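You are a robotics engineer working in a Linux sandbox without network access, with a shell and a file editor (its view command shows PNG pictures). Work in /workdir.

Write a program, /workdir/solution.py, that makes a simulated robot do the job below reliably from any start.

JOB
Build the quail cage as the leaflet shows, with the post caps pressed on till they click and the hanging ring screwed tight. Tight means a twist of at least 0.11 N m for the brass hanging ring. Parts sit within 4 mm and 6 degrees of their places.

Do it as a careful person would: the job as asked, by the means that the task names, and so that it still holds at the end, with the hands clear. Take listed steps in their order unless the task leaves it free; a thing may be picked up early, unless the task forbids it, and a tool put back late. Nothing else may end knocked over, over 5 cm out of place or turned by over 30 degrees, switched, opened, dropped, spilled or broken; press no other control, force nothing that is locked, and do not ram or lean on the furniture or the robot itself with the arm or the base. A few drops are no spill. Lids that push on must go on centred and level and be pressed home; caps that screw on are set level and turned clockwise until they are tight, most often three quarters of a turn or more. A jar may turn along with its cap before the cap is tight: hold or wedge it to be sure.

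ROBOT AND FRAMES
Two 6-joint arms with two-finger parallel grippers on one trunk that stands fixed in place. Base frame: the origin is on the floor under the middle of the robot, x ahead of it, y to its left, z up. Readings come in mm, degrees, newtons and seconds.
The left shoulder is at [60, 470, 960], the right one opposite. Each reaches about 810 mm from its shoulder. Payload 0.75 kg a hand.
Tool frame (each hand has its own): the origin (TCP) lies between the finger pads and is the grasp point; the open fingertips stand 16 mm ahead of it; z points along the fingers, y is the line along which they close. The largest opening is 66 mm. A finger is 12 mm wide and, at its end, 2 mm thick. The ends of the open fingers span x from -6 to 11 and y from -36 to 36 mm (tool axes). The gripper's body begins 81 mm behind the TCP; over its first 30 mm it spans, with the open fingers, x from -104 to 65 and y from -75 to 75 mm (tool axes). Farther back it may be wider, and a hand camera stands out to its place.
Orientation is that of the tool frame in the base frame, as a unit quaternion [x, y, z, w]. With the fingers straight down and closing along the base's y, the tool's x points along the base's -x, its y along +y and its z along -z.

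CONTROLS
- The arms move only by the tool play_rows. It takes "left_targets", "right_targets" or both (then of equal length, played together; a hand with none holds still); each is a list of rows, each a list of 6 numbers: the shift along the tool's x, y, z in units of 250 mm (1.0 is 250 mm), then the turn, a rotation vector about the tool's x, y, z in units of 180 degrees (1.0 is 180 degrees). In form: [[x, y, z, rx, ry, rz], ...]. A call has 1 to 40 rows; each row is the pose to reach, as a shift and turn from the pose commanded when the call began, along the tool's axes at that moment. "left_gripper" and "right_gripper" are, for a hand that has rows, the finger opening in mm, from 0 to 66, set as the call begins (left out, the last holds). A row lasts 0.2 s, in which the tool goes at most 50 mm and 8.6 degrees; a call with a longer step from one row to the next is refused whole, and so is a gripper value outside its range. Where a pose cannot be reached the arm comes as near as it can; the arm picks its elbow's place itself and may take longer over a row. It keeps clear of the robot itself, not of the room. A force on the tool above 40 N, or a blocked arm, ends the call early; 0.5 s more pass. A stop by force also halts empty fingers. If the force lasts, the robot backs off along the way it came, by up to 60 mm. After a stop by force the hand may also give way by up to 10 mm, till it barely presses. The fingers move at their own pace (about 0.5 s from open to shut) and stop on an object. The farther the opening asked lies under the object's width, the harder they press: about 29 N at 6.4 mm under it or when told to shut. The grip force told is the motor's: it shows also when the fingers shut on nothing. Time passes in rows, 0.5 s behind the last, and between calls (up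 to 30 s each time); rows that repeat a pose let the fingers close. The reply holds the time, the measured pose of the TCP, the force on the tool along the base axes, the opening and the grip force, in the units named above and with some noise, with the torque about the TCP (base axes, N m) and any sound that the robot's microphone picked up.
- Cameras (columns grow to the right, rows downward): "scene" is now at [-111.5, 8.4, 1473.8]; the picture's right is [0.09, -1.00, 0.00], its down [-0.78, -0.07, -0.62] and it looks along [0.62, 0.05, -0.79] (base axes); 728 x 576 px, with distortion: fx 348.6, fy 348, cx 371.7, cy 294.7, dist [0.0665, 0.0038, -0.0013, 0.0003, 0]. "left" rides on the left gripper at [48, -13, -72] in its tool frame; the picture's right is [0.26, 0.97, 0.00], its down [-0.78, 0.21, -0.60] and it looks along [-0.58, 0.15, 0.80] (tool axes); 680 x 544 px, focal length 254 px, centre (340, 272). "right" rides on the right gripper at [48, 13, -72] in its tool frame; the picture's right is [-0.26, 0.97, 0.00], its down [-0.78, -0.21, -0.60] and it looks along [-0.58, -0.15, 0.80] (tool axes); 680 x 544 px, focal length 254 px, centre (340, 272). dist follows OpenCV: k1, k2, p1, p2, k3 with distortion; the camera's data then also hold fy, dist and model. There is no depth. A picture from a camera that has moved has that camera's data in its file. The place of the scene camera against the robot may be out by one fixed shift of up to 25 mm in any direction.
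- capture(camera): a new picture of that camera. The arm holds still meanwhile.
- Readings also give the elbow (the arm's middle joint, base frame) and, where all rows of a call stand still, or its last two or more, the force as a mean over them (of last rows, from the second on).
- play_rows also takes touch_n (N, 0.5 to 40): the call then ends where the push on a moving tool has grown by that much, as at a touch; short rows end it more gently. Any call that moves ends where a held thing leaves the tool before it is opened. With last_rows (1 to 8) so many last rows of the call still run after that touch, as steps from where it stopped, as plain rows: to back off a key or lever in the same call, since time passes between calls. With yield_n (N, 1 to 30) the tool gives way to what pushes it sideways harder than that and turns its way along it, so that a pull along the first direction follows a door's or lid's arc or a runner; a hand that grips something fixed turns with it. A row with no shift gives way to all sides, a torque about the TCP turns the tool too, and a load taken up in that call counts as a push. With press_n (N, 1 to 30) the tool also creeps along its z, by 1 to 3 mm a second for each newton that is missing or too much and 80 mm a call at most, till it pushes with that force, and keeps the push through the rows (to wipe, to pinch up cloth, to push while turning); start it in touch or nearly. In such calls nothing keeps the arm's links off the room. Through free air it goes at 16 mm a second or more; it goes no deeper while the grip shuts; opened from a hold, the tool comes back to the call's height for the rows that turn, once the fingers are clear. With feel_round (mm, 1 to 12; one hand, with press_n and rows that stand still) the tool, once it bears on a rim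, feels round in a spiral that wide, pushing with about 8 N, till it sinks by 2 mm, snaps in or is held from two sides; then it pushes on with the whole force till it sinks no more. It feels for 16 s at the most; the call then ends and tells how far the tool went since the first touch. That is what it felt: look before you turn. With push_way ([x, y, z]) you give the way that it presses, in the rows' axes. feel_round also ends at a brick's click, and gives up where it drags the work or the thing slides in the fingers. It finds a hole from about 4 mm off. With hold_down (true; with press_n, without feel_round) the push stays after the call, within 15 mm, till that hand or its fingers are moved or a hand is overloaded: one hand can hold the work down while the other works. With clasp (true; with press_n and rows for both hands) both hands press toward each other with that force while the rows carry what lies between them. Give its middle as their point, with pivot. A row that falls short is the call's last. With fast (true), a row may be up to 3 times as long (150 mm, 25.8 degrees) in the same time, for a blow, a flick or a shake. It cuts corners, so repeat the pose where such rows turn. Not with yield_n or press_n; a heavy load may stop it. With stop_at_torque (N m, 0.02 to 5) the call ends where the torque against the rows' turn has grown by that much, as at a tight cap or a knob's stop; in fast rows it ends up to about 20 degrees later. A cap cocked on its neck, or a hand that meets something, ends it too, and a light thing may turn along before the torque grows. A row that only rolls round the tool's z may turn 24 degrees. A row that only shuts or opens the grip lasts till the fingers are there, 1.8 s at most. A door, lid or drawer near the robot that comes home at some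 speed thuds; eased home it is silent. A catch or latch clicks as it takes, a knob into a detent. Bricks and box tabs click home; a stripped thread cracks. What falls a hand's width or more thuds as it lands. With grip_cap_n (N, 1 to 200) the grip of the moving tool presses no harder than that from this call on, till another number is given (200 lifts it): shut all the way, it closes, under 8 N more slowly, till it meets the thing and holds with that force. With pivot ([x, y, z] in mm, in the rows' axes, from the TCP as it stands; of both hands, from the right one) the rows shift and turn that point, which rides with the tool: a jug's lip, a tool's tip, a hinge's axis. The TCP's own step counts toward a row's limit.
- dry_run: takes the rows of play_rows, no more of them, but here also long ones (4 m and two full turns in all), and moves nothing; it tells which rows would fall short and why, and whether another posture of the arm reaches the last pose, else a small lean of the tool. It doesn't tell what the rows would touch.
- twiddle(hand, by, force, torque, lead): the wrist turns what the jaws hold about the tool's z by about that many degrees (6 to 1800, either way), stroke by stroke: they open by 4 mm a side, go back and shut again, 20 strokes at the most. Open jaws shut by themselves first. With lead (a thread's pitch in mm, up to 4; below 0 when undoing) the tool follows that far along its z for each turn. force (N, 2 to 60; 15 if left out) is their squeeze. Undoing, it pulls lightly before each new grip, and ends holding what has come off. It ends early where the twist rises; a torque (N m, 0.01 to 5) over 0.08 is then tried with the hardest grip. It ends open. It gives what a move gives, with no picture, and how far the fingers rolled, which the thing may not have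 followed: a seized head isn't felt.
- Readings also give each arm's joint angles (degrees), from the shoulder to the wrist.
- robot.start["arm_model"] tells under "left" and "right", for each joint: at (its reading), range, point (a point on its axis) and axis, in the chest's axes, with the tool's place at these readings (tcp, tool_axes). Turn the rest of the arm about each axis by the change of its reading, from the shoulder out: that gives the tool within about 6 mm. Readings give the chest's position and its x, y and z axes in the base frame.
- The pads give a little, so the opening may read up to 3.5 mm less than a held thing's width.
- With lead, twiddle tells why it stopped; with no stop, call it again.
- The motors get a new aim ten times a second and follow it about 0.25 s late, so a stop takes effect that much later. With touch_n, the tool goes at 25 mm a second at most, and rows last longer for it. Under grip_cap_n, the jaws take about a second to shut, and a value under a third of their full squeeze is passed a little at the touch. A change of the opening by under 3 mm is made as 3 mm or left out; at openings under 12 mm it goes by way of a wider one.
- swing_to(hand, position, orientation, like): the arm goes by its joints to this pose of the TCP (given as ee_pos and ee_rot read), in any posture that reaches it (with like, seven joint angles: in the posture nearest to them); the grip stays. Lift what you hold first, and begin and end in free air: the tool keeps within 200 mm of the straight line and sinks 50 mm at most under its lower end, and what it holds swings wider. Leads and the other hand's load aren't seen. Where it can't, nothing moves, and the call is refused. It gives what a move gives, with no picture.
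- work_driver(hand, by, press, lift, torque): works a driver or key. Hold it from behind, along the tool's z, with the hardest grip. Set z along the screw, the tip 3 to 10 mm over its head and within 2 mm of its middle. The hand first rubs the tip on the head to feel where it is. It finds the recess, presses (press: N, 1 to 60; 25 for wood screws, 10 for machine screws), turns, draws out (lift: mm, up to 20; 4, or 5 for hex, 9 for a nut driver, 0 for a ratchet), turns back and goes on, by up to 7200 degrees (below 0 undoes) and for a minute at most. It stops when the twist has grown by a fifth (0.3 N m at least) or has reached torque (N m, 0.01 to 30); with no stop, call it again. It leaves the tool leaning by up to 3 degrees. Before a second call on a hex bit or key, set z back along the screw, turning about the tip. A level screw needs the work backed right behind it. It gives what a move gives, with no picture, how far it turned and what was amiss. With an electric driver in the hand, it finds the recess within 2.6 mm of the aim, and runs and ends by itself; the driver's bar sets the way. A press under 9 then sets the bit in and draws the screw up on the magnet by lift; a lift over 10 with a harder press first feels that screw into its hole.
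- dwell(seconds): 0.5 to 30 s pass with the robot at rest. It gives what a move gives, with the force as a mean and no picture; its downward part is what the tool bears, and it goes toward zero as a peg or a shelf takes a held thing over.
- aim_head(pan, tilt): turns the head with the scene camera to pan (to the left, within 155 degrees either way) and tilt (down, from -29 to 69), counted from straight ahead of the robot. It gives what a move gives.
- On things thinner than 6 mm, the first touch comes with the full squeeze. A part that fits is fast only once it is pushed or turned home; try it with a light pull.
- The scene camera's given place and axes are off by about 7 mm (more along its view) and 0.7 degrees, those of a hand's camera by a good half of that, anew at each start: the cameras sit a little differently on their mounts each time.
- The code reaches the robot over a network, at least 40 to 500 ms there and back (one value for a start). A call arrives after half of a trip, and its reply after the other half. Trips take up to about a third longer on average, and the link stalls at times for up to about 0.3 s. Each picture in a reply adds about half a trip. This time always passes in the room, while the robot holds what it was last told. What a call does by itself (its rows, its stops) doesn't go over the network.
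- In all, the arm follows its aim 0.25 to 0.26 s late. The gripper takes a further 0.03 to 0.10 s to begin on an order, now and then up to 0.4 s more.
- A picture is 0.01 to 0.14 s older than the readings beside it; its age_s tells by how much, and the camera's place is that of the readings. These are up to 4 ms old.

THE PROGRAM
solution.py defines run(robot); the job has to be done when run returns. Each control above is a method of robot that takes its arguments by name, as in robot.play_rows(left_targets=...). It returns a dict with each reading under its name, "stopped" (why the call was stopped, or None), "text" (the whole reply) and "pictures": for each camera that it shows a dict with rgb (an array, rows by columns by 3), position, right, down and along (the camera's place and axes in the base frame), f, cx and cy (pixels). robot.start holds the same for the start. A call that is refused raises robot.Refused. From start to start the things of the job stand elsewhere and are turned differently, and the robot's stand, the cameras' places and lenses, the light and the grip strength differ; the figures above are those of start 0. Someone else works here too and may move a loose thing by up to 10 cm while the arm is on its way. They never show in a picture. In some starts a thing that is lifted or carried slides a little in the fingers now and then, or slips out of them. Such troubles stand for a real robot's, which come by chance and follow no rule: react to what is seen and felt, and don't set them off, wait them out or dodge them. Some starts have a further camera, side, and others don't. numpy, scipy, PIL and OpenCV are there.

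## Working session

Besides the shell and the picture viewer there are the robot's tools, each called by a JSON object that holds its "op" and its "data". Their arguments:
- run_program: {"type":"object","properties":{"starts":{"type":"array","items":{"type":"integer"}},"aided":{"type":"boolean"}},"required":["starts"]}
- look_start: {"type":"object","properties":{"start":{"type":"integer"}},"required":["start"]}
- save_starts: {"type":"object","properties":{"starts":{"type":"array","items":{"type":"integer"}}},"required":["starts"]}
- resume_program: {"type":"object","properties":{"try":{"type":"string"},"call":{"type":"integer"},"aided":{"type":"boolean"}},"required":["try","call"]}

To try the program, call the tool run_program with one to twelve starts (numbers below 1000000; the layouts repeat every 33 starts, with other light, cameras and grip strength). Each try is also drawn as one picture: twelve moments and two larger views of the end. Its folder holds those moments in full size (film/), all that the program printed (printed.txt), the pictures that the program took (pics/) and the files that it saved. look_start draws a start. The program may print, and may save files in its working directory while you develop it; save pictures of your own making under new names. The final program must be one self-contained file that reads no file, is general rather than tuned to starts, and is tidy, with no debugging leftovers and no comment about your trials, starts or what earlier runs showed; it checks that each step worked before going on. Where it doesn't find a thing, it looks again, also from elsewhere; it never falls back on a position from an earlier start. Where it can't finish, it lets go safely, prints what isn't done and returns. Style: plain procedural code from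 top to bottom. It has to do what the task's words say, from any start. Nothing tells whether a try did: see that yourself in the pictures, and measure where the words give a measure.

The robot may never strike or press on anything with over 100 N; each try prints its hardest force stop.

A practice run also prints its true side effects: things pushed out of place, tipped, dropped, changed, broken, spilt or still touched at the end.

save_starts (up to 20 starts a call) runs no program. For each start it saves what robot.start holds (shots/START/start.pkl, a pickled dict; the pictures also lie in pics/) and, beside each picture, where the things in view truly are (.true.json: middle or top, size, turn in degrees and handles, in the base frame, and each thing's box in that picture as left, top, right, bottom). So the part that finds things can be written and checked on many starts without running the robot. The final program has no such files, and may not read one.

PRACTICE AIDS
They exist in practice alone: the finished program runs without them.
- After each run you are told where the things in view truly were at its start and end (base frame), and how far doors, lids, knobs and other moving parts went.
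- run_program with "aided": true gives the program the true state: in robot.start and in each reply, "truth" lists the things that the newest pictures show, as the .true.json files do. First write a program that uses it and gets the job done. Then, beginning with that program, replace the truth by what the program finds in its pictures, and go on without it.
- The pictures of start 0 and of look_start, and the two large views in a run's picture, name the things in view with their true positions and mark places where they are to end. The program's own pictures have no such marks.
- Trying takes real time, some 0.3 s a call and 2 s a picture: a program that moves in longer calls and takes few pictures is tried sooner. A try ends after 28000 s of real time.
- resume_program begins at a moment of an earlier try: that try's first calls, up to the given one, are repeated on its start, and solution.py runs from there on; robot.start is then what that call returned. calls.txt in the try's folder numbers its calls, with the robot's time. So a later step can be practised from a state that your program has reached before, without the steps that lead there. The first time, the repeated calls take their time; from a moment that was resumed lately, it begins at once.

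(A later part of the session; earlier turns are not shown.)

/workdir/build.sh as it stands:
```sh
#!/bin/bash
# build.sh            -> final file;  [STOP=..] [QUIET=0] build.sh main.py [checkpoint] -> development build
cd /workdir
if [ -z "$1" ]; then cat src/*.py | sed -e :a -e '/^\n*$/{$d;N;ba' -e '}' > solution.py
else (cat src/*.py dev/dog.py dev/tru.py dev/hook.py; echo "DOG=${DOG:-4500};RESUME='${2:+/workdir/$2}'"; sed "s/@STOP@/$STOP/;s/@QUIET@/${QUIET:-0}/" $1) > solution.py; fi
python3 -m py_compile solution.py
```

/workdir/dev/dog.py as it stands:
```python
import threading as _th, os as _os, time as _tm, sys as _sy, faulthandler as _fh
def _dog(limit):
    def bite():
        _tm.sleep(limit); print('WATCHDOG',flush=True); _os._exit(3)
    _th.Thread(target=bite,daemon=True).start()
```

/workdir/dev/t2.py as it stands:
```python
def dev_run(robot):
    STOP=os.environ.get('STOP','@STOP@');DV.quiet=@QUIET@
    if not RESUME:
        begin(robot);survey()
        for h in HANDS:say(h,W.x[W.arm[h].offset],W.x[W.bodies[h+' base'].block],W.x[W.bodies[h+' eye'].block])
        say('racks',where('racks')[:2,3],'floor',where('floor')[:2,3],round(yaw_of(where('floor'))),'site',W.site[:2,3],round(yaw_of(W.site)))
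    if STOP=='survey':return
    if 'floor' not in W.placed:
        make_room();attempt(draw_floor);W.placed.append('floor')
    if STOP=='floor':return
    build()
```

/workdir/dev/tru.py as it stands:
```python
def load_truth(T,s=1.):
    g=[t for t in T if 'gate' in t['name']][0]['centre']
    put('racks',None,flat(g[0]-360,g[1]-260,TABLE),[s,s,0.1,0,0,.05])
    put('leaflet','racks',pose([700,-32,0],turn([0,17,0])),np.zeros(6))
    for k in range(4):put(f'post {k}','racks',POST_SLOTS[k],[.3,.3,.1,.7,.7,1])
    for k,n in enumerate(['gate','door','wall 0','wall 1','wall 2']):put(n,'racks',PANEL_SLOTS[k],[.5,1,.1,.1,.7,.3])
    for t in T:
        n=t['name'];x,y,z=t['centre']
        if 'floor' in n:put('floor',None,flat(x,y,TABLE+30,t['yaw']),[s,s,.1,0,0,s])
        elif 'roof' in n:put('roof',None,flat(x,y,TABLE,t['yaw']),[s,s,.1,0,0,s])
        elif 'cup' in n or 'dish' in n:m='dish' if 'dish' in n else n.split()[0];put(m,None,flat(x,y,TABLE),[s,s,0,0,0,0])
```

```bash
cd /workdir; cat src/f_find.py; cat dev/hook.py dev/fake.py
```

```text
# ---------------------------------------------------------------- finding things

TABLE_TOP = np.array([[240.0, -600.0], [770.0, 630.0]])  # corners of the part that is searched, in the racks' frame
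LYING = {"cap": pose([-15, 0, 9.7], turn([0, 86.2, 0])), "ring": pose([-22, 0, 15.5], turn([0, 105.5, 0])) @ flat(0, 0, 0, 90),
         "post": pose([-75, 0, 11], turn([0, 90, 0])),
         **{name: pose([0, h / 2, 3], turn([90, 0, 0])) for name, h in PANEL_HEIGHT.items()}}
STANDING = {"floor": 360, "roof": 90, "ring": 180, "cap": 0, "dish": 0, "blue": 0, "yellow": 0}  # looks alike after
TINTS = dict(floor="walnut", roof="crimson", dish="sand", blue="blue", yellow="yellow", cap="brass", ring="brass",
             post="walnut", wall="beech", gate="red", door="teal")
CUBE = np.array([corner + z * UP for corner in QUARTERS for z in (-1, 1)])
DRUM = np.vstack([spokes(12) + z * UP for z in (-1, 1)])


def missing(names):
    return [name for name in names if not known(name)]


def breadth(name):
    """The greatest extent of a part."""
    return np.ptp(W.shapes[kind(name)].hull, axis=0).max()


def covered(pic, C):
    """Mask of the pixels that known things, the fingers or the other arm cover."""
    mask, world = pic.hidden.astype(np.uint8), solids()
    hulls = [middle + ((DRUM if round_ else CUBE) * (half + 2.5)) @ axes.T
             for middle, axes, half, round_ in zip(world.middle, world.axes, world.half, world.round)]
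    hulls += [ball[:3] + ball[3] * spokes(8) @ C[:3, :3].T for ball in arm_balls_seen(pic.camera)]
    for hull in hulls:
        if ((hull - C[:3, 3]) @ C[:3, 2]).max() > 10:
            cv2.fillConvexPoly(mask, cv2.convexHull(np.clip(project(pic, C, hull), -9000, 9000).astype(np.int32)), 1)
    return cv2.dilate(mask, np.ones((3, 3), np.uint8)) > 0


def blobs(pic, name):
    """Places on the table where the picture shows the part's colour and no known thing explains it."""
    C, grey = where(pic.eye), np.diff(np.log(np.add(COLOURS["table"], 8)))
    tint = np.diff(np.log(np.maximum(cv2.GaussianBlur(pic.rgb, (0, 0), 0.8), 0) + 8), axis=2) - grey
    wanted = np.diff(np.log(np.add(COLOURS[TINTS[kind(name)]], 8))) - grey
    along = tint @ unit(wanted)
    mask = (along > 0.45 * norm(wanted)) & (along > 0.88 * norm(tint, axis=2)) & (pic.rgb.max(2) > 35)
    rows, columns = np.nonzero(mask & ~covered(pic, C))
    points = carry(inv(where("racks")), back_project(pic, C, np.c_[columns, rows], TABLE + 15))[:, :2]
    on_table, mask = ((points > TABLE_TOP[0] - 15) & (points < TABLE_TOP[1])).all(1), np.zeros(mask.shape, np.uint8)
    mask[rows[on_table], columns[on_table]] = 1
    _, _, stats, middles = cv2.connectedComponentsWithStats(cv2.morphologyEx(mask, cv2.MORPH_CLOSE, np.ones((3, 3))))
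    spots = back_project(pic, C, middles[1:], TABLE + 15)
    sides = np.sqrt(stats[1:, 4]) * ((spots - C[:3, 3]) @ C[:3, 2]) / pic.f
    return [spots[k] for k in np.argsort(-sides)[:6] if sides[k] > 0.17 * breadth(name) and stats[k + 1, 4] > 6]


def shifts_within(reach_x, reach_y, step):
    return np.array([(x, y, 0) for x in np.arange(-reach_x, reach_x + step, step)
                     for y in np.arange(-reach_y, reach_y + step, step)])


def best_shift(pic, C, view, shifts, blur, count):
    """The best score of a view's edges over these shifts in the room, and that shift."""
    view = thinned(view, count)
    scores = edge_scores(pic, view, project(pic, C, view.points + shifts[:, None]), blur).mean(1)
    return scores.max(), shifts[scores.argmax()]


def scan(pic, name, spot):
    """Tries the part in each way that it can lie near a spot. Returns the best score and pose."""
    C, size, balls = where(pic.eye), breadth(name), arm_balls_seen(pic.camera)
    scale = (spot - C[:3, 3]) @ C[:3, 2] / pic.f
    if size / scale < 19:
        return 0, None
    blur = 1 if size / scale < 45 else 2 if size / scale < 130 else 4
    step, best = max(1.6 * blur * scale, size / 40), (0, None)
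    rests = [(LYING[kind(name)], 360)] if kind(name) in LYING else []
    rests += [(pose(FLOOR * (name == "floor") * UP), STANDING[kind(name)])] if kind(name) in STANDING else []
    shifts = shifts_within(0.2 * size + 8, 0.2 * size + 8, step)
    for rest, period in rests:
        for yaw in np.arange(0, period + 1e-3, np.degrees(2 * step / size)):
            put(name, None, flat(*spot[:2], TABLE, yaw) @ rest, np.zeros(6))
            view = visible_edges(pic, C, name, where(name), solids(), balls)
            if len(view.u) >= 16:
                score, shift = best_shift(pic, C, view, shifts, blur, 80)
                best = max(best, (score, pose(shift) @ where(name)), key=lambda guess: guess[0])
    W.bodies[name].present = False
    return best


def discover(pic, names):
    """Looks for the missing ones of these parts in a picture, first where they rested last. Returns the spots of
    their colours."""
    spots, guesses = [], []
    for name in missing(names):
        for parent, local in W.rests.get(name, ()):
            if not known(name) and (parent is not None or vacant(name, local)):
                put(name, parent, local, NUDGE if parent is None else np.ones(6))
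                W.bodies[name].present = found(fit(pic, name, 0.55), 0.55) and agreement(name) > 10
    for name in {kind(name): name for name in missing(names)}.values():
        for spot in blobs(pic, name):
            spots.append(spot)
            guesses.append((*scan(pic, name, spot), kind(name)))
    for score, M, sort in sorted(guesses, key=lambda guess: -guess[0]):
        wanted = [name for name in missing(names) if kind(name) == sort]
        if score > 0.4 and wanted and vacant(wanted[0], M):
            far = 40 if pic.camera == "scene" else 5
            put(wanted[0], None, M, [far, far, 0.2, 0.1, 0.1, 5])
            W.bodies[wanted[0]].present = found(fit(pic, wanted[0], 0.55), 0.55)
    return spots


def middle_ball(name, M):
    points = W.shapes[kind(name)].hull
    return np.array([[*carry(M, (points.min(0) + points.max(0)) / 2), 2]])


def vacant(name, M):
    """Whether no known thing lies where this part is thought to be."""
    ball = middle_ball(name, M)
    return gaps(solids(), ball)[0] > 0 and all(
        norm((middle_ball(other, where(other)) - ball)[0, :2]) > (breadth(name) + breadth(other)) / 3
        for other in SMALL if known(other) and name in SMALL)


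def find_racks(pic):
    """Finds the racks, with the posts and panels on them, in a picture of the scene camera."""
    put("racks", None, flat(25, 40, TABLE), np.zeros(6))
    put("leaflet", "racks", pose([700, -32, 0], turn([0, 17, 0])), np.zeros(6))
    for name, slot in zip(POSTS + PANELS, POST_SLOTS + PANEL_SLOTS):
        put(name, "racks", slot, [0.4, 0.4, 0.1, 0.8, 0.8, 1.2] if name in POSTS else [0.6, 1.2, 0.1, 0.1, 1, 0.4])
    C, names = where(pic.eye), ["racks"] + POSTS + PANELS
    for shifts, blur in ((shifts_within(120, 220, 7), 2), (shifts_within(14, 14, 2), 1)):
        score, shift = best_shift(pic, C, joint_view(pic, C, names), shifts, blur, 300)
        put("racks", None, pose(shift) @ where("racks"), [40, 40, 0.1, 0, 0, 0.1])
    return score > 0.25 and found(fit(pic, "racks", 0.4), 0.4)


def cells_seen(pic, C, cells):
    u, near = project(pic, C, cells), norm(cells - C[:3, 3], axis=1) < 430
    k = np.clip(u, 0, pic.size - 1).astype(int)
    return near & inside(pic, u, 25) & ((cells - C[:3, 3]) @ C[:3, 2] > 60) & ~covered(pic, C)[k[:, 1], k[:, 0]]


def in_full_view(pic, name):
    C, hull = where(pic.eye), carry(where(name), W.shapes[kind(name)].hull)
    clear = first_hits(C[:3, 3], hull, solids(without=name), arm_balls_seen(pic.camera))[0]
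    distance = norm(hull - C[:3, 3], axis=1)
    return (inside(pic, project(pic, C, hull), 15) & (clear > distance) & (distance < 380)).mean() > 0.9


def go_over(hands, cells, weight):
    """Takes one of these hands to where its camera sees most of the weighted cells, and returns that hand."""
    world, options = solids(), []
    for hand in hands:
        arm, other, now = W.arm[hand], other_balls(hand), angles(hand)
        chance = weight * (norm(cells - SHOULDER[hand], axis=1) < 800) + 1e-9
        for cell in W.dice.choice(cells, 10, p=chance / chance.sum()):
            for q in viewpoints(hand, cell, world, other, (220, 390), (45, 88), 3):
                worth = weight[cells_seen(arm.lens, forward(hand, q) @ arm.mount, cells)].sum()
                options.append((worth / (1 + np.abs(q - now).sum() / 600 + 0.5 * strain(q)), hand, q))
    for _, hand, q in sorted(options, key=lambda option: -option[0])[:8]:
        path = route(hand, q, 66)
        if path is not None:
            drive(hand, path, opening=66)
            return hand
    raise Trouble("no way to a view of the table")


def hunt(names, hints=(), first=()):
    """Looks over the table until these parts are found, first near the hints and first with the hands first."""
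    cells = carry(where("racks"), shifts_within(*np.ptp(TABLE_TOP, axis=0) / 2, 16) + [*TABLE_TOP.mean(0), 12])
    cells = cells[gaps(solids(), np.c_[cells, np.full(len(cells), 5)]) > 0]
    fresh, liked, hints = np.ones(len(cells)), np.ones(len(cells)), list(hints)
    for count in range(len(first) + 12):
        if not missing(names) and count >= len(first):
            return
        for hint in hints:
            liked = np.maximum(liked, 40 * np.exp(-0.5 * (norm((cells - hint)[:, :2], axis=1) / 30) ** 2))
        free = [hand for hand in HANDS if not W.arm[hand].held]
        hand = go_over(first[count:count + 1] or free, cells, fresh * liked)
        parts = [name for name in PARTS if known(name) and family_line(name)[-1] not in HANDS]
        shares, pic = look([hand], parts), W.pics[0]
        hints = []
        if unsure(hand) < 8:
            for name in set(names) & set(parts) - set(POSTS + PANELS):
                if shares[name] is not None and not found(shares[name]):
                    loosen(name, 2 * NUDGE)
                    W.bodies[name].present = found(fit(pic, name)) or not in_full_view(pic, name)
            hints = discover(pic, names)
            fresh[cells_seen(pic, where(pic.eye), cells)] *= 0.08
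    if missing(names):
        raise Trouble("not found: " + ", ".join(missing(names)))


# ---- development instrumentation (never in the final file)
import pickle,time,traceback,os
np.set_printoptions(precision=2,suppress=True,linewidth=200)
DV=SimpleNamespace(n=0,log=[],truth={},last={},t0=time.time(),quiet=False)
class Proxy:
    def __init__(s,r):s.r=r;s.start=r.start;s.Refused=r.Refused
    def __getattr__(s,k):
        def f(**a):
            r=getattr(s.r,k)(**a);DV.n+=1
            if r.get('truth'):
                DV.truth=r['truth']
                for t in DV.truth:
                    if sum(w in t['name'] for w in('floor','cup','dish','gate','door','roof','ring')):
                        o=DV.last.get(t['name']);DV.last[t['name']]=t
                        if o and (norm(np.subtract(o['centre'],t['centre']))>6 or abs(wrap(o['yaw']-t['yaw']))>6) and not any(a.held and TN[kind(a.held)] in t['name'] for a in W.arm.values()):say('MOVED',t['name'],o['centre'],o['yaw'],t['centre'],t['yaw'])
            if r.get('stopped'):say('STOPPED',k,r['stopped'])
            t=r.get('text','')
            for w in('click','thud','crack','sound'):
                if w in t:say('SOUND',[l for l in t.split('\n') if w in l]);break
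            return r
        return f
_print=print
def say(*a):
    with open('log.txt','a') as f:_print(f'[{DV.n} {getattr(W,"reply",{}).get("clock",0):.0f}s]',*a,file=f)
def print(*a,**k):say('PRINT',*a);_print(f'[{DV.n}]',*a,flush=True)
def off6(M,G):return np.r_[(M-G)[:3,3],turn_of(M[:3,:3]@G[:3,:3].T)].round(1)
def wrap_(name,after=None,before=None):
    f=globals()[name]
    def g(*a,**k):
        b=before(*a,**k) if before else None
        r=f(*a,**k)
        if after:after(r,b,*a,**k)
        return r
    globals()[name]=g
def overlay(pic,names=None,sc=1):
    im=cv2.resize(np.clip(pic.rgb,0,255).astype(np.uint8)[:,:,::-1],None,fx=sc,fy=sc,interpolation=cv2.INTER_CUBIC);C=where(pic.eye);w=solids();b=arm_balls_seen(pic.camera)
    for n in names or [n for n in W.bodies if known(n)]:
        v=visible_edges(pic,C,n,where(n),w,b)
        if not len(v.u):continue
        o,c=edge_offsets(pic,v,1.)
        for p,ok in zip(v.u,(c>0)&(abs(o)<1)):cv2.circle(im,tuple(int(a) for a in np.rint((p+.5)*sc-.5)),1 if sc>1 else 0,(0,255,0) if ok else (255,0,255),-1)
    return im
def state():return {k:v for k,v in vars(W).items() if k not in('robot','shapes','grasps','pics','reply')}
def ck(tag):
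    pickle.dump((DV.n,state()),open(f'ck_{DV.n}.pkl','wb'));say('CK',tag,'wall %.0f cpu %.0f'%(time.time()-DV.t0,time.process_time()))
TN=dict(floor='floor',roof='roof',dish='dish',blue='blue',yellow='yellow',post='corner post',wall='wall',gate='gate',door='door',cap='cap',ring='ring')
def tr(names):
    out=[]
    for n in names:
        if not known(n) or len(names)>8:continue
        h=W.shapes[kind(n)].hull;c=carry(where(n),(h.min(0)+h.max(0))/2)
        T=[t for t in DV.truth if TN[kind(n)] in t['name']]
        if T:
            t=min(T,key=lambda t:norm(c-t['centre']))
            if norm(c-t['centre'])<40:out.append(f"{n}{(c-t['centre']).round(1)}t{t['tilt']}/{np.degrees(np.arccos(min(where(n)[2,2],1))):.1f}")
    if out:say('      est-true',*out)
def _look(r,b,cams,names,suspects=()):
    say('look',''.join(c[0] for c in cams),' '.join(f"{k.replace(' ','')}={v*100:.0f}" for k,v in r.items() if v is not None),*[f'{n}:{off6(where(n),M)}' for n,M in b[0].items() if abs(off6(where(n),M)).max()>1.5 and len(names)<12])
    tr(names)
    for i,p in enumerate(W.pics):
        k=DV.n-len(W.pics)+1+i;cv2.imwrite(f'o_{k:04d}.jpg',overlay(p,list(r),2),[1,75])
    open(f'st_{DV.n}.pkl','wb').write(pickle.dumps((DV.n,pickle.loads(b[1]),cams,names,suspects)))
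wrap_('shift',lambda r,b,n,*a:say('    try slid',n,off6(where(n),b)),lambda n,*a:where(n))
wrap_('look',_look,lambda cams,names,suspects=():({n:where(n) for n in names},pickle.dumps(state())))
def _disc(r,b,pic,names):
    new=[n for n in b if known(n)]
    if b:say('  discover',pic.camera,*[f'{n}{where(n)[:3,3].round()}' for n in new],'scans',*DV.scans)
    DV.scans=[]
DV.scans=[]
wrap_('discover',_disc,lambda pic,names:missing(names))
wrap_('scan',lambda r,b,pic,n,s:r[0] and DV.scans.append(f'{n[:3]}{r[0]*100:.0f}'))
def _drive(r,b,hand,path,pace=0,opening=None,free=True):
    a=W.arm[hand];DV.log.append((DV.n,hand,b,a.q.copy(),a.aim.copy(),a.way.copy(),free,a.held,path[-1]-joint_error(hand),W.reply[hand+'_force'],W.reply[hand+'_wrist_torque']))
    if not DV.quiet:say(' ',hand[0],forward(hand,path[-1])[:3,3].round(1),'err',off6(where(hand),forward(hand,path[-1])),'F',W.reply[hand+'_force'],'' if free else 'c')
wrap_('drive',_drive,lambda hand,*a,**k:(W.arm[hand].q.copy(),W.arm[hand].aim.copy()))
wrap_('set_fingers',lambda r,b,h,o:say('  fingers',o,W.arm[h].opening,W.reply[h+'_finger_force']))
wrap_('anchor',lambda r,b,h:say('  anchor',h,W.arm[h].q-W.arm[h].aim))
wrap_('plan',lambda c,b,job,*a:say('plan',job.name,c and (c.hand,float(round(c.cost,2)),'tilt',int(np.degrees(np.arccos(-c.grasp.pose[2,2]))+.5),'w',c.grasp.width,c.grasp.point,'drop',c.drop)))
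wrap_('press',lambda r,b,h,t,f:say('  pressed',f,off6(where(h),t),W.reply[h+'_force'],W.arm[h].opening,'clicks',W.clicks))
wrap_('presser',lambda r,b,n:say('presser',r[0],int(np.degrees(np.arccos(-r[1].pose[2,2]))+.5)))
wrap_('roll_to',lambda r,b,h,*a,**k:say('  roll',a,k,r,'q5 %.0f'%W.arm[h].q[5],off6(where(h),b)[:3],W.reply[h+'_wrist_torque'],W.reply[h+'_force']),lambda h,*a,**k:where(h))
wrap_('misfit',lambda r,b,j:say('  misfit',j.name,np.round(r,1)))
wrap_('lower',lambda r,b,*a:say('  lowered to %.1f'%r))
wrap_('attempt',None,lambda f,*a:ck(f.__name__+' '+' '.join(str(getattr(x,'name',x)) for x in a)))
def run(robot):
    _dog(DOG);robot=Proxy(robot)
    try:
        if RESUME:
            DV.n,st=pickle.load(open(RESUME,'rb'));vars(W).update(st);W.robot=robot;W.shapes=make_shapes();W.grasps=make_grasps();W.reply=robot.start
        dev_run(robot)
        print('FINISHED')
    except Exception as e:say(traceback.format_exc());print("END",repr(e))
    finally:
        pickle.dump(DV.log,open('log.pkl','wb'));ck('end')
# a dry kinematic robot, to shake out coding errors:  fake.py start
import sys,pickle,os,glob,json
os.chdir('/tmp');src=open('/workdir/solution.py').read();exec(compile(src,'/workdir/solution.py','exec'))
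st=int(sys.argv[1]);T={}
for f in sorted(glob.glob(f'/workdir/shots/{st}/pics/*.true.json')):
    for t in json.load(open(f))['things']:T[t['name'],tuple(t['centre'])]=t
class Fake:
    class Refused(Exception):pass
    def __init__(s):
        s.start=pickle.load(open(f'/workdir/shots/{st}/start.pkl','rb'));s.start['truth']=list(T.values());s.t=0
        s.q={h:joints_read(h,s.start) for h in HANDS};s.c=dict(s.q);s.o={h:66 for h in HANDS};s.w={h:np.zeros(6,int) for h in HANDS}
        s.m={h:inv(forward(h,s.q[h],False))@camera_pose(s.start['pictures'][h]) for h in HANDS}
    def rep(s):
        r=dict(stopped=None,text='',clock=s.t)
        for h in HANDS:r.update({h+'_joint angles':np.insert(s.q[h],2,0),h+'_ee_pos':forward(h,s.q[h],False)[:3,3],h+'_opening':s.o[h],h+'_force':[0,0,0],h+'_finger_force':0,h+'_wrist_torque':[0,0,0]})
        return r
    def swing_to(s,hand,position,orientation,like):s.c[hand]=np.delete(like,2);return s.rep()
    def aim_head(s,**a):return s.rep()
    def dwell(s,seconds):return s.rep()
    def play_rows(s,**a):
        for h in HANDS:
            if h+'_targets' in a:
                A=last=forward(h,s.c[h],False)
                for r in a[h+'_targets']:
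                    M=A@pose(np.array(r[:3])*250,turn(np.array(r[3:])*180));D=inv(last)@M;last=M;s.t+=.2
                    if norm(D[:3,3])>50 or norm(turn_of(D[:3,:3]))>8.6:raise s.Refused('long row')
                    c=s.c[h]=backward(h,M,False);l=weight_on(h,c)
                    s.q[h]=np.clip(s.q[h],c+LAG[1]+LAG_LOAD[1]*l,c+LAG[0]+LAG_LOAD[0]*l)
                if h+'_gripper' in a:s.o[h]=a[h+'_gripper'] or DV.width
        s.t+=.8;r=s.rep()
        if DV.pressing>20:r['text']='a click';DV.pressing=0
        if 'stop_at_torque' in a:
            s.k=getattr(s,'k',0)+1
            if s.k>5:
                r['stopped']='torque'
        return r
    def capture(s,camera):
        d=dict(s.start['pictures'][camera]);s.t+=.5
        if camera in HANDS:C=forward(camera,s.q[camera],False)@s.m[camera];d.update(position=C[:3,3],right=C[:3,0],down=C[:3,1],along=C[:3,2])
        return dict(pictures={camera:d})
def fit(pic,name,least=0):return .9
def slid(n):return None
def agreement(n):return 50
def search(*a):return np.zeros(len(W.x))
def overlay(*a):return np.zeros((2,2),np.uint8)
DV.pressing=0;wrap_('press',None,lambda h,t,f:setattr(DV,'pressing',f))
DV.width=30;DV.quiet=True
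wrap_('take',None,lambda n,h,g:setattr(DV,'width',g.width))
wrap_('pinch_floor',lambda r,b,w:(setattr(DV,'width',r[1].width),say('pinch',r[0],len(w),r[1].point)))
F=Fake()
if len(sys.argv)>2:
    RESUME=sys.argv[2];s=pickle.load(open(RESUME,'rb'))[1]
    for h in HANDS:a=s['arm'][h];F.q[h]=a.q;F.c[h]=a.aim;F.o[h]=a.opening;F.m[h]=a.mount
else:
    def hunt(names,hints=(),first=()):
        if first:
            load_truth(F.start['truth']);go_over(HANDS,carry(where('racks'),[[500,0,0.]]),np.ones(1))
            for k,n in enumerate(CAPS+['ring']):put(n,None,flat(300+k*9,-100-70*k if k<4 else 600,TABLE,70*k)@LYING[kind(n)],np.zeros(6))
run(F)
```

```bash
cd /workdir; ./build.sh dev/t2.py && (time python3 dev/fake.py 0) 2>&1 | tail -15; grep -c . /tmp/log.txt; grep -E "plan|CK|PRINT|presser|pressed|roll|Error|Trace" /tmp/log.txt | cut -c1-150 | tail -70; rm -f /tmp/*.pkl /tmp/o_*.jpg /tmp/log.txt
```

```text
[738] FINISHED

real	0m53.594s
user	1m3.286s
sys	0m0.324s
862
[280 433s] plan wall 2 ('left', 0.58, 'tilt', 20, 'w', 6, array([  0.,   0., 133.]), 'drop', 0)
[280 433s] plan wall 0 ('left', 0.32, 'tilt', 0, 'w', 6, array([  0.,   0., 133.]), 'drop', 0)
[317 492s] CK place_wall back wall 30 cpu 34
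[317 492s] plan wall 2 ('left', 0.33, 'tilt', 0, 'w', 6, array([  0.,   0., 133.]), 'drop', 0)
[317 492s] plan wall 2 ('left', 0.58, 'tilt', 20, 'w', 6, array([  0.,   0., 133.]), 'drop', 0)
[317 492s] plan wall 2 ('left', 0.33, 'tilt', 0, 'w', 6, array([  0.,   0., 133.]), 'drop', 0)
[353 548s] CK place_wall right wall 31 cpu 36
[353 548s] plan wall 1 ('left', 0.6, 'tilt', 20, 'w', 6, array([  0.,   0., 133.]), 'drop', 0)
[389 608s] CK place gate wall 33 cpu 38
[389 608s] plan gate ('left', 2.61, 'tilt', 10, 'w', 6, array([16.,  0., 40.]), 'drop', 32)
[424 666s] CK place door wall 36 cpu 42
[424 666s] plan door ('left', 0.63, 'tilt', 20, 'w', 6, array([ 0.,  0., 86.]), 'drop', 0)
[455 712s] CK place roof wall 38 cpu 44
[455 712s] plan roof ('right', 1.33, 'tilt', 30, 'w', 25, array([ 0.,  0., 61.]), 'drop', 0)
[485 757s] CK place_cap  wall 40 cpu 46
[485 757s] plan cap 0 ('left', 1.39, 'tilt', 56, 'w', 20.5, array([ 0.,  0., 12.]), 'drop', 0)
[485 757s] plan cap 1 None
[485 757s] plan cap 2 None
[485 757s] plan cap 3 None
[485 757s] plan cap 0 ('left', 1.39, 'tilt', 56, 'w', 20.5, array([ 0.,  0., 12.]), 'drop', 0)
[513 806s] presser left 0
[519 816s]   pressed 6 [-0.8  0.7 -4.1  0.4  0.5  0. ] [0, 0, 0] 12.5 clicks 0
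[520 818s]   pressed 12 [ -1.7   1.4 -12.4   0.7   0.9   0. ] [0, 0, 0] 12.5 clicks 0
[521 820s]   pressed 18 [ -2.8   2.3 -24.8   1.1   1.4   0. ] [0, 0, 0] 12.5 clicks 0
[522 822s]   pressed 24 [ -4.2   3.4 -41.1   1.5   1.8   0. ] [0, 0, 0] 12.5 clicks 1
[525 825s] CK place_cap  wall 42 cpu 49
[525 825s] plan cap 1 ('right', 1.77, 'tilt', 56, 'w', 20.5, array([ 0.,  0., 12.]), 'drop', 0)
[525 825s] plan cap 2 ('right', 0.96, 'tilt', 56, 'w', 20.5, array([ 0.,  0., 12.]), 'drop', 0)
[525 825s] plan cap 3 None
[525 825s] plan cap 2 ('right', 0.96, 'tilt', 56, 'w', 20.5, array([ 0.,  0., 12.]), 'drop', 0)
[554 868s] presser left 18
[561 883s]   pressed 6 [-0.9  1.4 -6.6  0.7  0.5 -0. ] [0, 0, 0] 12.5 clicks 0
[562 885s]   pressed 12 [ -3.2   4.2 -20.2   1.8   1.4  -0.1] [0, 0, 0] 12.5 clicks 0
[563 887s]   pressed 18 [ -4.5   6.2 -40.2   2.6   1.9  -0.2] [0, 0, 0] 12.5 clicks 0
[564 889s]   pressed 24 [ -6.2   8.9 -66.7   3.4   2.4  -0.3] [0, 0, 0] 12.5 clicks 1
[567 892s] CK place_cap  wall 44 cpu 52
[567 892s] plan cap 1 ('right', 1.96, 'tilt', 56, 'w', 20.5, array([ 0.,  0., 12.]), 'drop', 0)
[567 892s] plan cap 3 None
[567 892s] plan cap 1 ('right', 1.96, 'tilt', 56, 'w', 20.5, array([ 0.,  0., 12.]), 'drop', 0)
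[597 946s] presser left 0
[605 965s]   pressed 6 [-0.6  0.9 -2.8  0.4  0.3  0. ] [0, 0, 0] 12.5 clicks 0
[606 966s]   pressed 12 [-1.2  1.9 -8.3  0.8  0.5  0. ] [0, 0, 0] 12.5 clicks 0
[607 968s]   pressed 18 [ -2.    3.  -16.5   1.2   0.8   0. ] [0, 0, 0] 12.5 clicks 0
[608 970s]   pressed 24 [ -2.8   4.2 -27.3   1.6   1.    0. ] [0, 0, 0] 12.5 clicks 1
[611 973s] CK place_cap  wall 46 cpu 55
[611 973s] plan cap 3 None
[611 973s] plan cap 3 None
[611 973s] plan cap 3 ('right', 1.78, 'tilt', 88, 'w', 20.5, array([ 0.,  0., 12.]), 'drop', 0)
[628 998s] plan cap 3 ('right', 1.23, 'tilt', 48, 'w', 20.5, array([ 0.,  0., 12.]), 'drop', 0)
[657 1047s] presser left 0
[664 1062s]   pressed 6 [-0.3  0.8 -4.7  0.6  0.2  0. ] [0, 0, 0] 12.5 clicks 0
[665 1064s]   pressed 12 [ -0.8   1.8 -14.    1.1   0.5   0. ] [0, 0, 0] 12.5 clicks 0
[666 1066s]   pressed 18 [ -1.3   3.  -27.9   1.7   0.7   0. ] [0, 0, 0] 12.5 clicks 0
[667 1068s]   pressed 24 [ -1.9   4.6 -46.4   2.2   0.9   0. ] [0, 0, 0] 12.5 clicks 1
[670 1071s] CK place_ring  wall 50 cpu 60
[670 1071s] plan ring None
[670 1071s] plan ring ('left', 2.34, 'tilt', 54, 'w', 33.2, array([ 0. ,  0. , 31.3]), 'drop', 0)
[690 1109s] plan ring ('left', 1.52, 'tilt', 0, 'w', 23.6, array([0., 0., 9.]), 'drop', 0)
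[716 1161s]   roll (160.0, 5) {'stop_at_torque': 0.17} True q5 -160 [ 0.  -0.1 -0.1] [0, 0, 0] [0, 0, 0]
[718 1168s]   roll (-20.0, 8) {} True q5 20 [-0.  0. -0.] [0, 0, 0] [0, 0, 0]
[720 1177s]   roll (160.0, 5) {'stop_at_torque': 0.17} True q5 -160 [ 0. -0. -0.] [0, 0, 0] [0, 0, 0]
[722 1184s]   roll (-20.0, 8) {} True q5 20 [0. 0. 0.] [0, 0, 0] [0, 0, 0]
[724 1194s]   roll (160.0, 5) {'stop_at_torque': 0.17} True q5 -160 [0. 0. 0.] [0, 0, 0] [0, 0, 0]
[726 1200s]   roll (-20.0, 8) {} True q5 20 [0. 0. 0.] [0, 0, 0] [0, 0, 0]
[728 1210s]   roll (160.0, 5) {'stop_at_torque': 0.17} True q5 -160 [0. 0. 0.] [0, 0, 0] [0, 0, 0]
[730 1217s]   roll (-20.0, 8) {} True q5 20 [0. 0. 0.] [0, 0, 0] [0, 0, 0]
[732 1226s]   roll (160.0, 5) {'stop_at_torque': 0.17} False q5 -160 [0. 0. 0.] [0, 0, 0] [0, 0, 0]
[733 1228s]   roll (160.0, 4) {'stop_at_torque': 0.17} False q5 -160 [ 0. -0.  0.] [0, 0, 0] [0, 0, 0]
[738 1231s] PRINT FINISHED
[738 1231s] CK end wall 53 cpu 64
```

```bash
cd /workdir; cat src/c_see.py
```

```text
# ---------------------------------------------------------------- the filter

JOINT_OFFSET = np.array([0.8, 0.8, 0.8, 2.2, 2.2, 2.0])  # standard deviations before anything is seen
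JOINT_PLAY = np.array([0.14, 0.14, 0.16, 0.22, 0.3, 0.22])  # what changes from one posture to the next


def new_block(spread):
    """Appends unknowns with these standard deviations to the filter and returns their slice."""
    block = slice(len(W.x), len(W.x) + len(spread))
    W.x = np.r_[W.x, np.zeros(len(spread))]
    W.P = np.pad(W.P, (0, len(spread)))
    W.P[block, block] = np.diag(np.square(spread))
    return block


def kind(name):
    return name.split()[0]


def known(name):
    return name in W.bodies and W.bodies[name].present


def put(name, parent, local, spread):
    """Notes that a body lies at this pose on its parent: a body, a hand or None, the room."""
    if name not in W.bodies:
        W.bodies[name] = SimpleNamespace(block=new_block(spread))
    body = W.bodies[name]
    body.parent, body.local, body.present = parent, local, kind(name) in W.shapes
    W.x[body.block] = W.P[body.block, :] = W.P[:, body.block] = 0
    loosen(name, spread)


def loosen(name, spread):
    block = W.bodies[name].block
    W.P[block, block] += np.diag(np.square(spread))


def shift(name, local, spread):
    """Notes that a body has moved to about this pose on its parent."""
    W.bodies[name].local, W.x[W.bodies[name].block] = local, 0
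    loosen(name, spread)


def belief():
    return W.x.copy(), W.P.copy(), {name: body.local for name, body in W.bodies.items()}, W.shares


def believe(x, P, poses, shares):
    W.x, W.P, W.shares = x.copy(), P.copy(), shares
    for name, local in poses.items():
        W.bodies[name].local = local


def joint_error(hand):
    return W.x[W.arm[hand].offset] + W.x[W.arm[hand].play]


def angles(hand):
    """The true joint angles, as far as they are known."""
    return W.arm[hand].q + joint_error(hand)


def locate(name):
    """True pose of a body, hand or camera, and its twist for a unit change of each unknown."""
    if name is None:
        return np.eye(4), np.zeros((6, len(W.x)))
    if name in HANDS:
        arm, J = W.arm[name], locate(name + " base")[1]
        tool, points, axes = links(name, angles(name))
        J[:, arm.offset] = J[:, arm.play] = twists(points, axes)
        return tool, J
    body, M = W.bodies[name], where(name)
    parent, J = locate(body.parent)
    J[:, body.block] = np.hstack([np.vstack([parent[:3, :3], np.zeros((3, 3))]), twists(M[:3, 3], parent[:3, :3].T)])
    return M, J


def where(name):
    if name is None:
        return np.eye(4)
    if name in HANDS:
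        return forward(name, angles(name))
    body = W.bodies[name]
    change = W.x[body.block]
    return where(body.parent) @ pose(body.local[:3, 3] + change[:3], turn(change[3:]) @ body.local[:3, :3])


def note_joints(hand, q):
    """Takes in new joint angles; the farther the arm went, the less is known of its play."""
    arm = W.arm[hand]
    kept = np.exp(-np.abs(q - arm.q).sum() / 60)
    W.x[arm.play] *= kept
    W.P[arm.play, :] *= kept
    W.P[:, arm.play] *= kept
    W.P[arm.play, arm.play] += np.diag(JOINT_PLAY ** 2 * (1 - kept ** 2))
    arm.q = q


# ---------------------------------------------------------------- pictures and rays

FINGER_HULLS = ([(-1, 0, 16), (6.4, 0, 16), (8.7, 2, 16), (-3, 2, 16), (-27, 7, -56), (-16, 32, -56),
                 (21, 32, -50), (30, 6, -50)],
                [(x, y, z) for y in (4, 38) for x, z in ((26, -36), (35, -42), (35, -54), (27, -75), (-27, -75),
                                                         (-27, -50))])
FINGER_EDGES = (((6.4, 0.03, 16), (-1, 0.03, 16), (0, -1, 1)), ((-1, 0.03, 16), (-17.6, 4.66, -30), (-1, -1, 0)),
                ((8.66, 2.04, 16), (13.9, 13.53, -10), (1, 1, 0)))  # from, to, way out; y counts from the pad


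def camera_pose(data):
    u, _, vt = np.linalg.svd(np.array([data["right"], data["down"], data["along"]]).T)
    return pose(data["position"], u @ vt)


def project(pic, C, points):
    local = (points - C[:3, 3]) @ C[:3, :3]
    return local[..., :2] / np.maximum(local[..., 2:], 1.0) * pic.f + pic.centre


def back_project(pic, C, pixels, height):
    rays = np.c_[(np.reshape(pixels, (-1, 2)) - pic.centre) / pic.f, np.ones(np.size(pixels) // 2)] @ C[:3, :3].T
    return C[:3, 3] + rays * (height - C[2, 3]) / np.minimum(rays[:, 2:], -1e-3)


def lens_of(camera, data):
    """A picture without its pixels."""
    return SimpleNamespace(camera=camera, eye=camera + " eye", f=data["f"], size=np.array(data["rgb"].shape[1::-1]),
                           centre=np.array([data["cx"], data["cy"]]) - 0.5, hidden=None, slopes={})


def finger_mask(pic):
    mask = np.zeros(pic.size[::-1], np.uint8)
    if pic.camera in HANDS:
        mount, half = inv(where(pic.camera)) @ where(pic.eye), W.arm[pic.camera].opening / 2
        for hull in FINGER_HULLS:
            for side in (-1, 1):
                u = project(pic, mount, (np.array(hull) + [0, half, 0]) * [1, side, 1])
                cv2.fillConvexPoly(mask, cv2.convexHull(np.clip(u, -4000, 4000).astype(np.int32)), 1)
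        mask[-60:] = 1  # the gripper's body may show here
    return cv2.dilate(mask, np.ones((7, 7), np.uint8)) > 0


def develop(camera, data):
    """Makes a picture free of distortion and colour cast, by the colour of the table or else of the wood."""
    pic = lens_of(camera, data)
    rgb = np.ascontiguousarray(data["rgb"])
    if "dist" in data:
        K = np.array([[pic.f, 0, pic.centre[0]], [0, data.get("fy", pic.f), pic.centre[1]], [0, 0, 1]])
        ideal = K.copy()
        ideal[1, 1] = pic.f
        maps = cv2.initUndistortRectifyMap(K, np.array(data["dist"]), None, ideal, tuple(pic.size), cv2.CV_32FC1)
        rgb = cv2.remap(rgb, *maps, cv2.INTER_CUBIC, borderMode=cv2.BORDER_REPLICATE)
    pic.hidden = finger_mask(pic)
    grid = np.stack(np.meshgrid(*(np.arange(4, n, 10) for n in pic.size)), -1).reshape(-1, 2)
    C = where(pic.eye)
    spots = back_project(pic, C, grid, TABLE)
    on_table = (spots[:, 0] > 270) & (spots[:, 0] < 700) & (np.abs(spots[:, 1] - 50) < 520)
    due = first_hits(C[:3, 3], spots, solids(), arm_balls_seen(camera))[1]
    for colour, usable in (("walnut", True), ("table", on_table)):
        some = grid[usable & (due == COLOURS[colour]).all(1) & ~pic.hidden[grid[:, 1], grid[:, 0]]]
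        if len(some) > (60 if colour == "table" else 300):
            W.gain[camera] = COLOURS[colour] / np.maximum(np.median(rgb[some[:, 1], some[:, 0]], axis=0), 10)
    pic.rgb = rgb.astype(np.float32) * W.gain[camera].astype(np.float32)
    return pic


def solids(without="", moved=None):
    """The solids in the room but for a body and what rides on it; moved gives other poses for some bodies."""
    rows, axes, owners = [], [], []
    for name, body in W.bodies.items():
        if body.present and without not in family_line(name):
            M, own = (moved[name] if name in (moved or ()) else where(name)), W.shapes[kind(name)].solids
            rows.append(np.c_[carry(M, own[:, :3]), own[:, 3:]])
            axes.append(np.broadcast_to(M[:3, :3], (len(own), 3, 3)))
            owners += [name] * len(own)
    rows = np.vstack(rows)
    return SimpleNamespace(middle=rows[:, :3], axes=np.vstack(axes), half=rows[:, 3:6], round=rows[:, 6] > 0,
                           opaque=rows[:, 7] > 0, colour=rows[:, 8:], owner=np.array(owners))


def first_hits(eye, points, world, balls, skip=None):
    """Distance along each ray from the eye through a point to the first solid, and that solid's colour.
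    The arms' balls are black. The round solids of the body skip are passed through."""
    rays = unit(points - eye)
    reach, colour = np.full(len(rays), np.inf), np.tile(np.array(COLOURS["table"], float), (len(rays), 1))
    towards = world.middle - eye
    miss = (towards ** 2).sum(1) - np.maximum(rays @ towards.T, 0) ** 2
    ray, k = np.nonzero((miss < (world.half ** 2).sum(1)) & world.opaque & ~(world.round & (world.owner == skip)))
    start = -np.einsum("ki,kij->kj", towards[k], world.axes[k])
    way = np.einsum("ki,kij->kj", rays[ray], world.axes[k]) + 1e-9
    ends = np.stack([(-world.half[k] - start) / way, (world.half[k] - start) / way])
    enter, leave = ends.min(0), ends.max(0)
    a, b = (way[:, :2] ** 2).sum(1), (way * start)[:, :2].sum(1)
    root = np.sqrt(np.maximum(b * b - a * ((start[:, :2] ** 2).sum(1) - world.half[k, 0] ** 2), 0))
    enter = np.maximum(enter.max(1), np.where(world.round[k], (-b - root) / a, 0))
    leave = np.minimum(leave.min(1), np.where(world.round[k], (-b + root) / a, np.inf))
    order = np.nonzero(enter < leave)[0]
    order = order[np.argsort(-enter[order])]
    reach[ray[order]], colour[ray[order]] = enter[order], world.colour[k[order]]
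    if len(balls):
        towards = balls[:, :3] - eye
        along = rays @ towards.T
        nearest = np.where((along > 0) & ((towards ** 2).sum(1) - along ** 2 < balls[:, 3] ** 2), along, np.inf).min(1)
        colour[nearest < reach] = 0
        reach = np.minimum(reach, nearest)
    return reach, colour


def inside(pic, u, border=4):
    ok = (u > border).all(-1) & (u < pic.size - 1 - border).all(-1)
    if pic.hidden is not None:
        k = np.clip(u, 0, pic.size - 1).astype(int)
        ok &= ~pic.hidden[k[..., 1], k[..., 0]]
    return ok


def edge_view(pic, C, points, along, out):
    """Pixels of edge samples, their outward normals in the picture, and how they move with the points."""
    u = project(pic, C, points)
    local = (points - C[:3, 3]) @ C[:3, :3]
    depth = np.maximum(local[:, 2], 1.0)[:, None, None]
    slope = pic.f / depth * (C[:3, :2].T - local[:, :2, None] / depth * C[:3, 2])
    normal = unit(np.einsum("nij,nj->ni", slope, along))[:, ::-1] * [1, -1]
    normal *= np.where(np.einsum("ni,nij,nj->n", normal, slope, out) < 0, -1, 1)[:, None]
    motion = np.concatenate([slope, cross(points[:, None], slope)], axis=2)
    return SimpleNamespace(points=points, u=u, normal=normal, motion=motion,
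                           row=np.einsum("ni,nij->nj", normal, motion))


def visible_edges(pic, C, name, M, world, balls):
    """Those edges of a body at the pose M that should show in the picture, with their colour contrast."""
    edges, eye = W.shapes[kind(name)].edges, C[:3, 3]
    sight = carry(inv(M), eye) - edges[:, :3]
    edges = edges[(sight * edges[:, 9:12]).sum(1) * (sight * edges[:, 12:15]).sum(1) < 0]
    points = carry(M, edges[:, :3])
    keep = inside(pic, project(pic, C, points)) & ((points - eye) @ C[:3, 2] > 25)
    edges, points = edges[keep], points[keep]
    along, out = edges[:, 3:6] @ M[:3, :3].T, edges[:, 6:9] @ M[:3, :3].T
    distance, sight = norm(points - eye, axis=1), unit(points - eye)
    aside = unit(cross(along, sight))
    aside *= np.sign((aside * out).sum(1))[:, None]
    painted = edges[:, 18:].any(1)
    nudge = np.where(painted, 0, 1.5 * distance / pic.f)[:, None] * aside
    reach, beyond = first_hits(eye, points + nudge, world, balls, name)
    beyond[painted] = edges[painted, 18:]
    step, shade = beyond - edges[:, 15:18], unit(beyond + edges[:, 15:18])
    weights = step - 0.7 * (step * shade).sum(1)[:, None] * shade
    contrast = (unit(weights) * step).sum(1)
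    keep = (reach > distance - 1.5) & beyond.any(1) & (contrast > 12) & (norm(cross(along, sight), axis=1) > 0.15)
    keep &= ~painted | ((-sight @ M[:3, :3] * edges[:, 9:12]).sum(1) > 0.25)
    view = edge_view(pic, C, points[keep], along[keep], out[keep])
    view.weights, view.contrast = unit(weights[keep]), contrast[keep]
    return view


def finger_edges(pic):
    tool, half, rows = where(pic.camera), W.arm[pic.camera].opening / 2, []
    for start, end, out in np.array(FINGER_EDGES):
        for side in (-1, 1):
            points = start + np.linspace(0.2, 0.8, 10)[:, None] * (end - start) + [0, half, 0]
            rows.append(np.hstack([points, np.tile(np.r_[unit(end - start), out], (10, 1))]) * np.tile([1, side, 1], 3))
    rows = np.vstack(rows)
    view = edge_view(pic, where(pic.eye), carry(tool, rows[:, :3]), rows[:, 3:6] @ tool[:3, :3].T,
                     rows[:, 6:] @ tool[:3, :3].T)
    view.weights, view.contrast = np.full((len(rows), 3), 3 ** -0.5), np.full(len(rows), 150.0)
    return view


# ---------------------------------------------------------------- fitting edges

def edge_scores(pic, view, u, blur):
    """How well (0 to 1) the picture shows the view's edges if they lie at the pixels u[guess, sample]."""
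    if blur not in pic.slopes:
        soft = cv2.GaussianBlur(pic.rgb, (0, 0), blur) * (2.5 * np.hypot(blur, 1))
        pic.slopes[blur] = np.concatenate(np.gradient(soft, axis=(1, 0)), axis=2).reshape(-1, 6)
    k = np.clip(np.rint(u), 0, pic.size - 1).astype(np.int32)
    wanted = (view.normal[:, :, None] * (view.weights / view.contrast[:, None])[:, None]).reshape(-1, 6)
    strength = np.einsum("gnk,nk->gn", pic.slopes[blur][k[..., 1] * pic.size[0] + k[..., 0]], wanted.astype(np.float32))
    return np.clip(strength * 1.6, -0.2, 1)


def thinned(view, count):
    keep = np.unique(np.linspace(0, len(view.u) - 1, count).astype(int))
    return SimpleNamespace(**{key: value[keep] for key, value in vars(view).items()})


def joint_view(pic, C, names):
    """The visible edges of several bodies, as one view."""
    world, balls = solids(), arm_balls_seen(pic.camera)
    views = [vars(visible_edges(pic, C, name, where(name), world, balls)) for name in names]
    return SimpleNamespace(**{key: np.concatenate([view[key] for view in views]) for key in views[0]})


def search(pic, view, J, least_sway=1.2):
    """Draws changes of the unknowns from their spread and narrows them down to the one that fits best."""
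    view = thinned(view, 120)
    values, vectors = np.linalg.eigh(J @ W.P @ J.T)
    keep = values > 1e-12
    root = vectors[:, keep] * np.sqrt(values[keep])
    motion = view.motion @ root
    sway = np.sqrt((motion ** 2).sum((1, 2)).mean())
    if sway < least_sway:
        return np.zeros(len(W.x))
    guesses = W.dice.normal(size=(int(np.clip(12 * sway ** 2, 150, 2500)), keep.sum())) * 1.3
    guesses[0] = 0
    jitter = np.linalg.cholesky(inv(np.einsum("nik,nil->kl", motion, motion) / len(motion) + 4 * np.eye(keep.sum())))
    for blur in [b for b in (4, 4, 2, 2, 1, 1) if b <= max(min(sway / 2, norm(view.u.std(0)) / 5), 1)]:
        u = view.u + (guesses @ motion.reshape(-1, keep.sum()).T).reshape(len(guesses), -1, 2)
        merit = edge_scores(pic, view, u, blur).mean(1) - 0.006 * (guesses ** 2).sum(1)
        best = guesses[np.argsort(-merit)[:12]]
        steps = 0.7 * blur * W.dice.normal(size=(360, keep.sum())) @ jitter.T
        guesses = np.vstack([guesses[:1], best, np.repeat(best, 30, 0) + steps])
    return W.P @ J.T @ (vectors[:, keep] / np.sqrt(values[keep])) @ best[0]


def edge_offsets(pic, view, window):
    """For each sample, how far out along its normal the edge lies (pixels), and how clearly it shows."""
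    s = np.arange(-5, 5.01, 0.5)
    tangent = view.normal[:, ::-1] * [1, -1]
    grid = (view.u[:, None, None] + s[:, None, None] * view.normal[:, None, None]
            + np.array([-1, 0, 1])[:, None] * tangent[:, None, None]).astype(np.float32).reshape(len(view.u), -1, 2)
    colours = cv2.remap(pic.rgb, grid, None, cv2.INTER_CUBIC, borderMode=cv2.BORDER_REPLICATE)
    level = np.einsum("nsk,nk->ns", colours.reshape(len(view.u), len(s), 3, 3).mean(2), view.weights)
    rise, s = level[:, 4:] - level[:, :-4], s[3:-3]
    before, here, after = rise[:, :-2], rise[:, 1:-1], rise[:, 2:]
    peak = np.where((here >= before) & (here > after), np.minimum(here / view.contrast[:, None], 0.8), 0)
    at = np.arange(len(peak)), (peak * np.exp(-0.5 * (s / window) ** 2)).argmax(1)
    offset = s[at[1]] + 0.25 * (before - after)[at] / np.minimum((before - 2 * here + after)[at], -1e-6)
    clear = np.where((peak[at] > 0.12) & (here[at] > 4), np.minimum(peak[at] / 0.35, 1), 0)
    return np.where(clear > 0, offset, 0), clear


def information(view, weight):
    """Weighted normal equations of a twist. Neighbouring samples err alike, so many count little more than
    some, and the whole outline may be too wide or too narrow."""
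    weight = weight / 0.35 ** 2 / (1 + weight.sum() / 40)
    rows = view.row - weight @ view.row / (weight.sum() + 0.25 ** -2)
    return (rows * weight[:, None]).T


def fit(pic, name, least=0.45):
    """Fits a body (or the fingers, for a hand's name) to a picture. Returns the share of its edges that were
    found, or None if too little of it is in view. Below the share least, nothing is changed."""
    prior, balls, share = W.x.copy(), arm_balls_seen(pic.camera), None
    for window in (0, 2.5, 1.5, 1.0):
        (C, JC), (M, JM) = locate(pic.eye), locate(name)
        J = JM - JC
        view = finger_edges(pic) if name in HANDS else visible_edges(pic, C, name, M, solids(), balls)
        if len(view.u) < 12:
            W.x = prior
            return share and 0.0
        if not window:
            W.x = prior + search(pic, view, J)
            share = 1.0
            continue
        offset, clear = edge_offsets(pic, view, window)
        PJ, done, twist = W.P @ J.T, J @ (W.x - prior), np.zeros(6)
        for _ in range(4):
            miss = offset - view.row @ twist
            gather = information(view, clear / (1 + (miss / (0.6 * window)) ** 2) ** 2)
            H = gather @ view.row
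            damp = inv(np.eye(6) + H @ J @ PJ)
            pull = damp @ (gather @ offset + H @ done)
            twist = J @ PJ @ pull - done
        W.x = prior + PJ @ pull
        share = np.mean((clear > 0) & (np.abs(offset - view.row @ twist) < 1.0))
    if share < least or pull @ J @ PJ @ pull > 40:
        W.x = prior
        return min(share, least - 0.01)
    W.P -= PJ @ damp @ H @ PJ.T
    W.P = (W.P + W.P.T) / 2
    return share


def family_line(name):
    """The body and all that it rides on."""
    return [name] + (family_line(W.bodies[name].parent) if name in W.bodies else [])


def with_riders(name):
    """The body and all that rides on it."""
    return [other for other in PARTS if known(other) and name in family_line(other)]


# ---------------------------------------------------------------- the arms as balls

HAND_BALLS = np.array([(x, y, -98, 19) for x in (-14, 16) for y in (-58, -29, 0, 29, 58)]
                      + [(48, 0, -97, 18), (-48, 0, -104, 24), (-80, 0, -108, 27), (-55, 0, -140, 30),
                         (0, 0, -130, 33), (0, 0, -165, 33), (0, 0, -200, 38)], float)
FINGER_BALLS = np.array([(0.5, 1.4, 14.4, 1.6), (5, 1.4, 14.4, 1.6), (-1, 3, 9, 3), (6.5, 3, 9, 3), (-2, 5, 2, 4.5),
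                         (7.5, 5, 2, 4.5), (-3, 8, -7, 6), (8.5, 8, -7, 6), (-5, 12, -19, 9), (10.5, 12, -19, 9),
                         (-7, 17, -35, 13), (13, 17, -35, 13), (-10, 21, -55, 17), (17, 21, -52, 17),
                         (-8, 22, -74, 18), (12, 22, -74, 18)], float)


def hand_balls(hand, opening):
    """Balls (middle, radius) that cover the hand, in the tool's frame."""
    finger = FINGER_BALLS + [0, opening / 2, 0, 0]
    return np.vstack([finger, finger * [1, -1, 1, 1], HAND_BALLS, [*W.bodies[hand + " eye"].local[:3, 3], 15]])


def arm_balls(hand, q, on_tool):
    tool, points, _ = links(hand, q)
    share = np.linspace(0, 1, 8)[:, None]
    tube = np.vstack([points[1] + share[4:] * (points[2] - points[1]), points[2] + share[1:] * (points[3] - points[2])])
    return np.vstack([np.c_[carry(tool, on_tool[:, :3]), on_tool[:, 3]], np.c_[tube, np.full(len(tube), 42.0)]])


def arm_balls_seen(camera):
    return np.vstack([arm_balls(h, angles(h), hand_balls(h, W.arm[h].opening)) for h in HANDS if h != camera])
```

```bash
cd /workdir; DOG=6500 ./build.sh dev/t2.py; df -h /workdir | tail -1; du -sh runs
```

```text
/dev/vda        252G  4.2G   78G   6% /
2.4G	runs
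```

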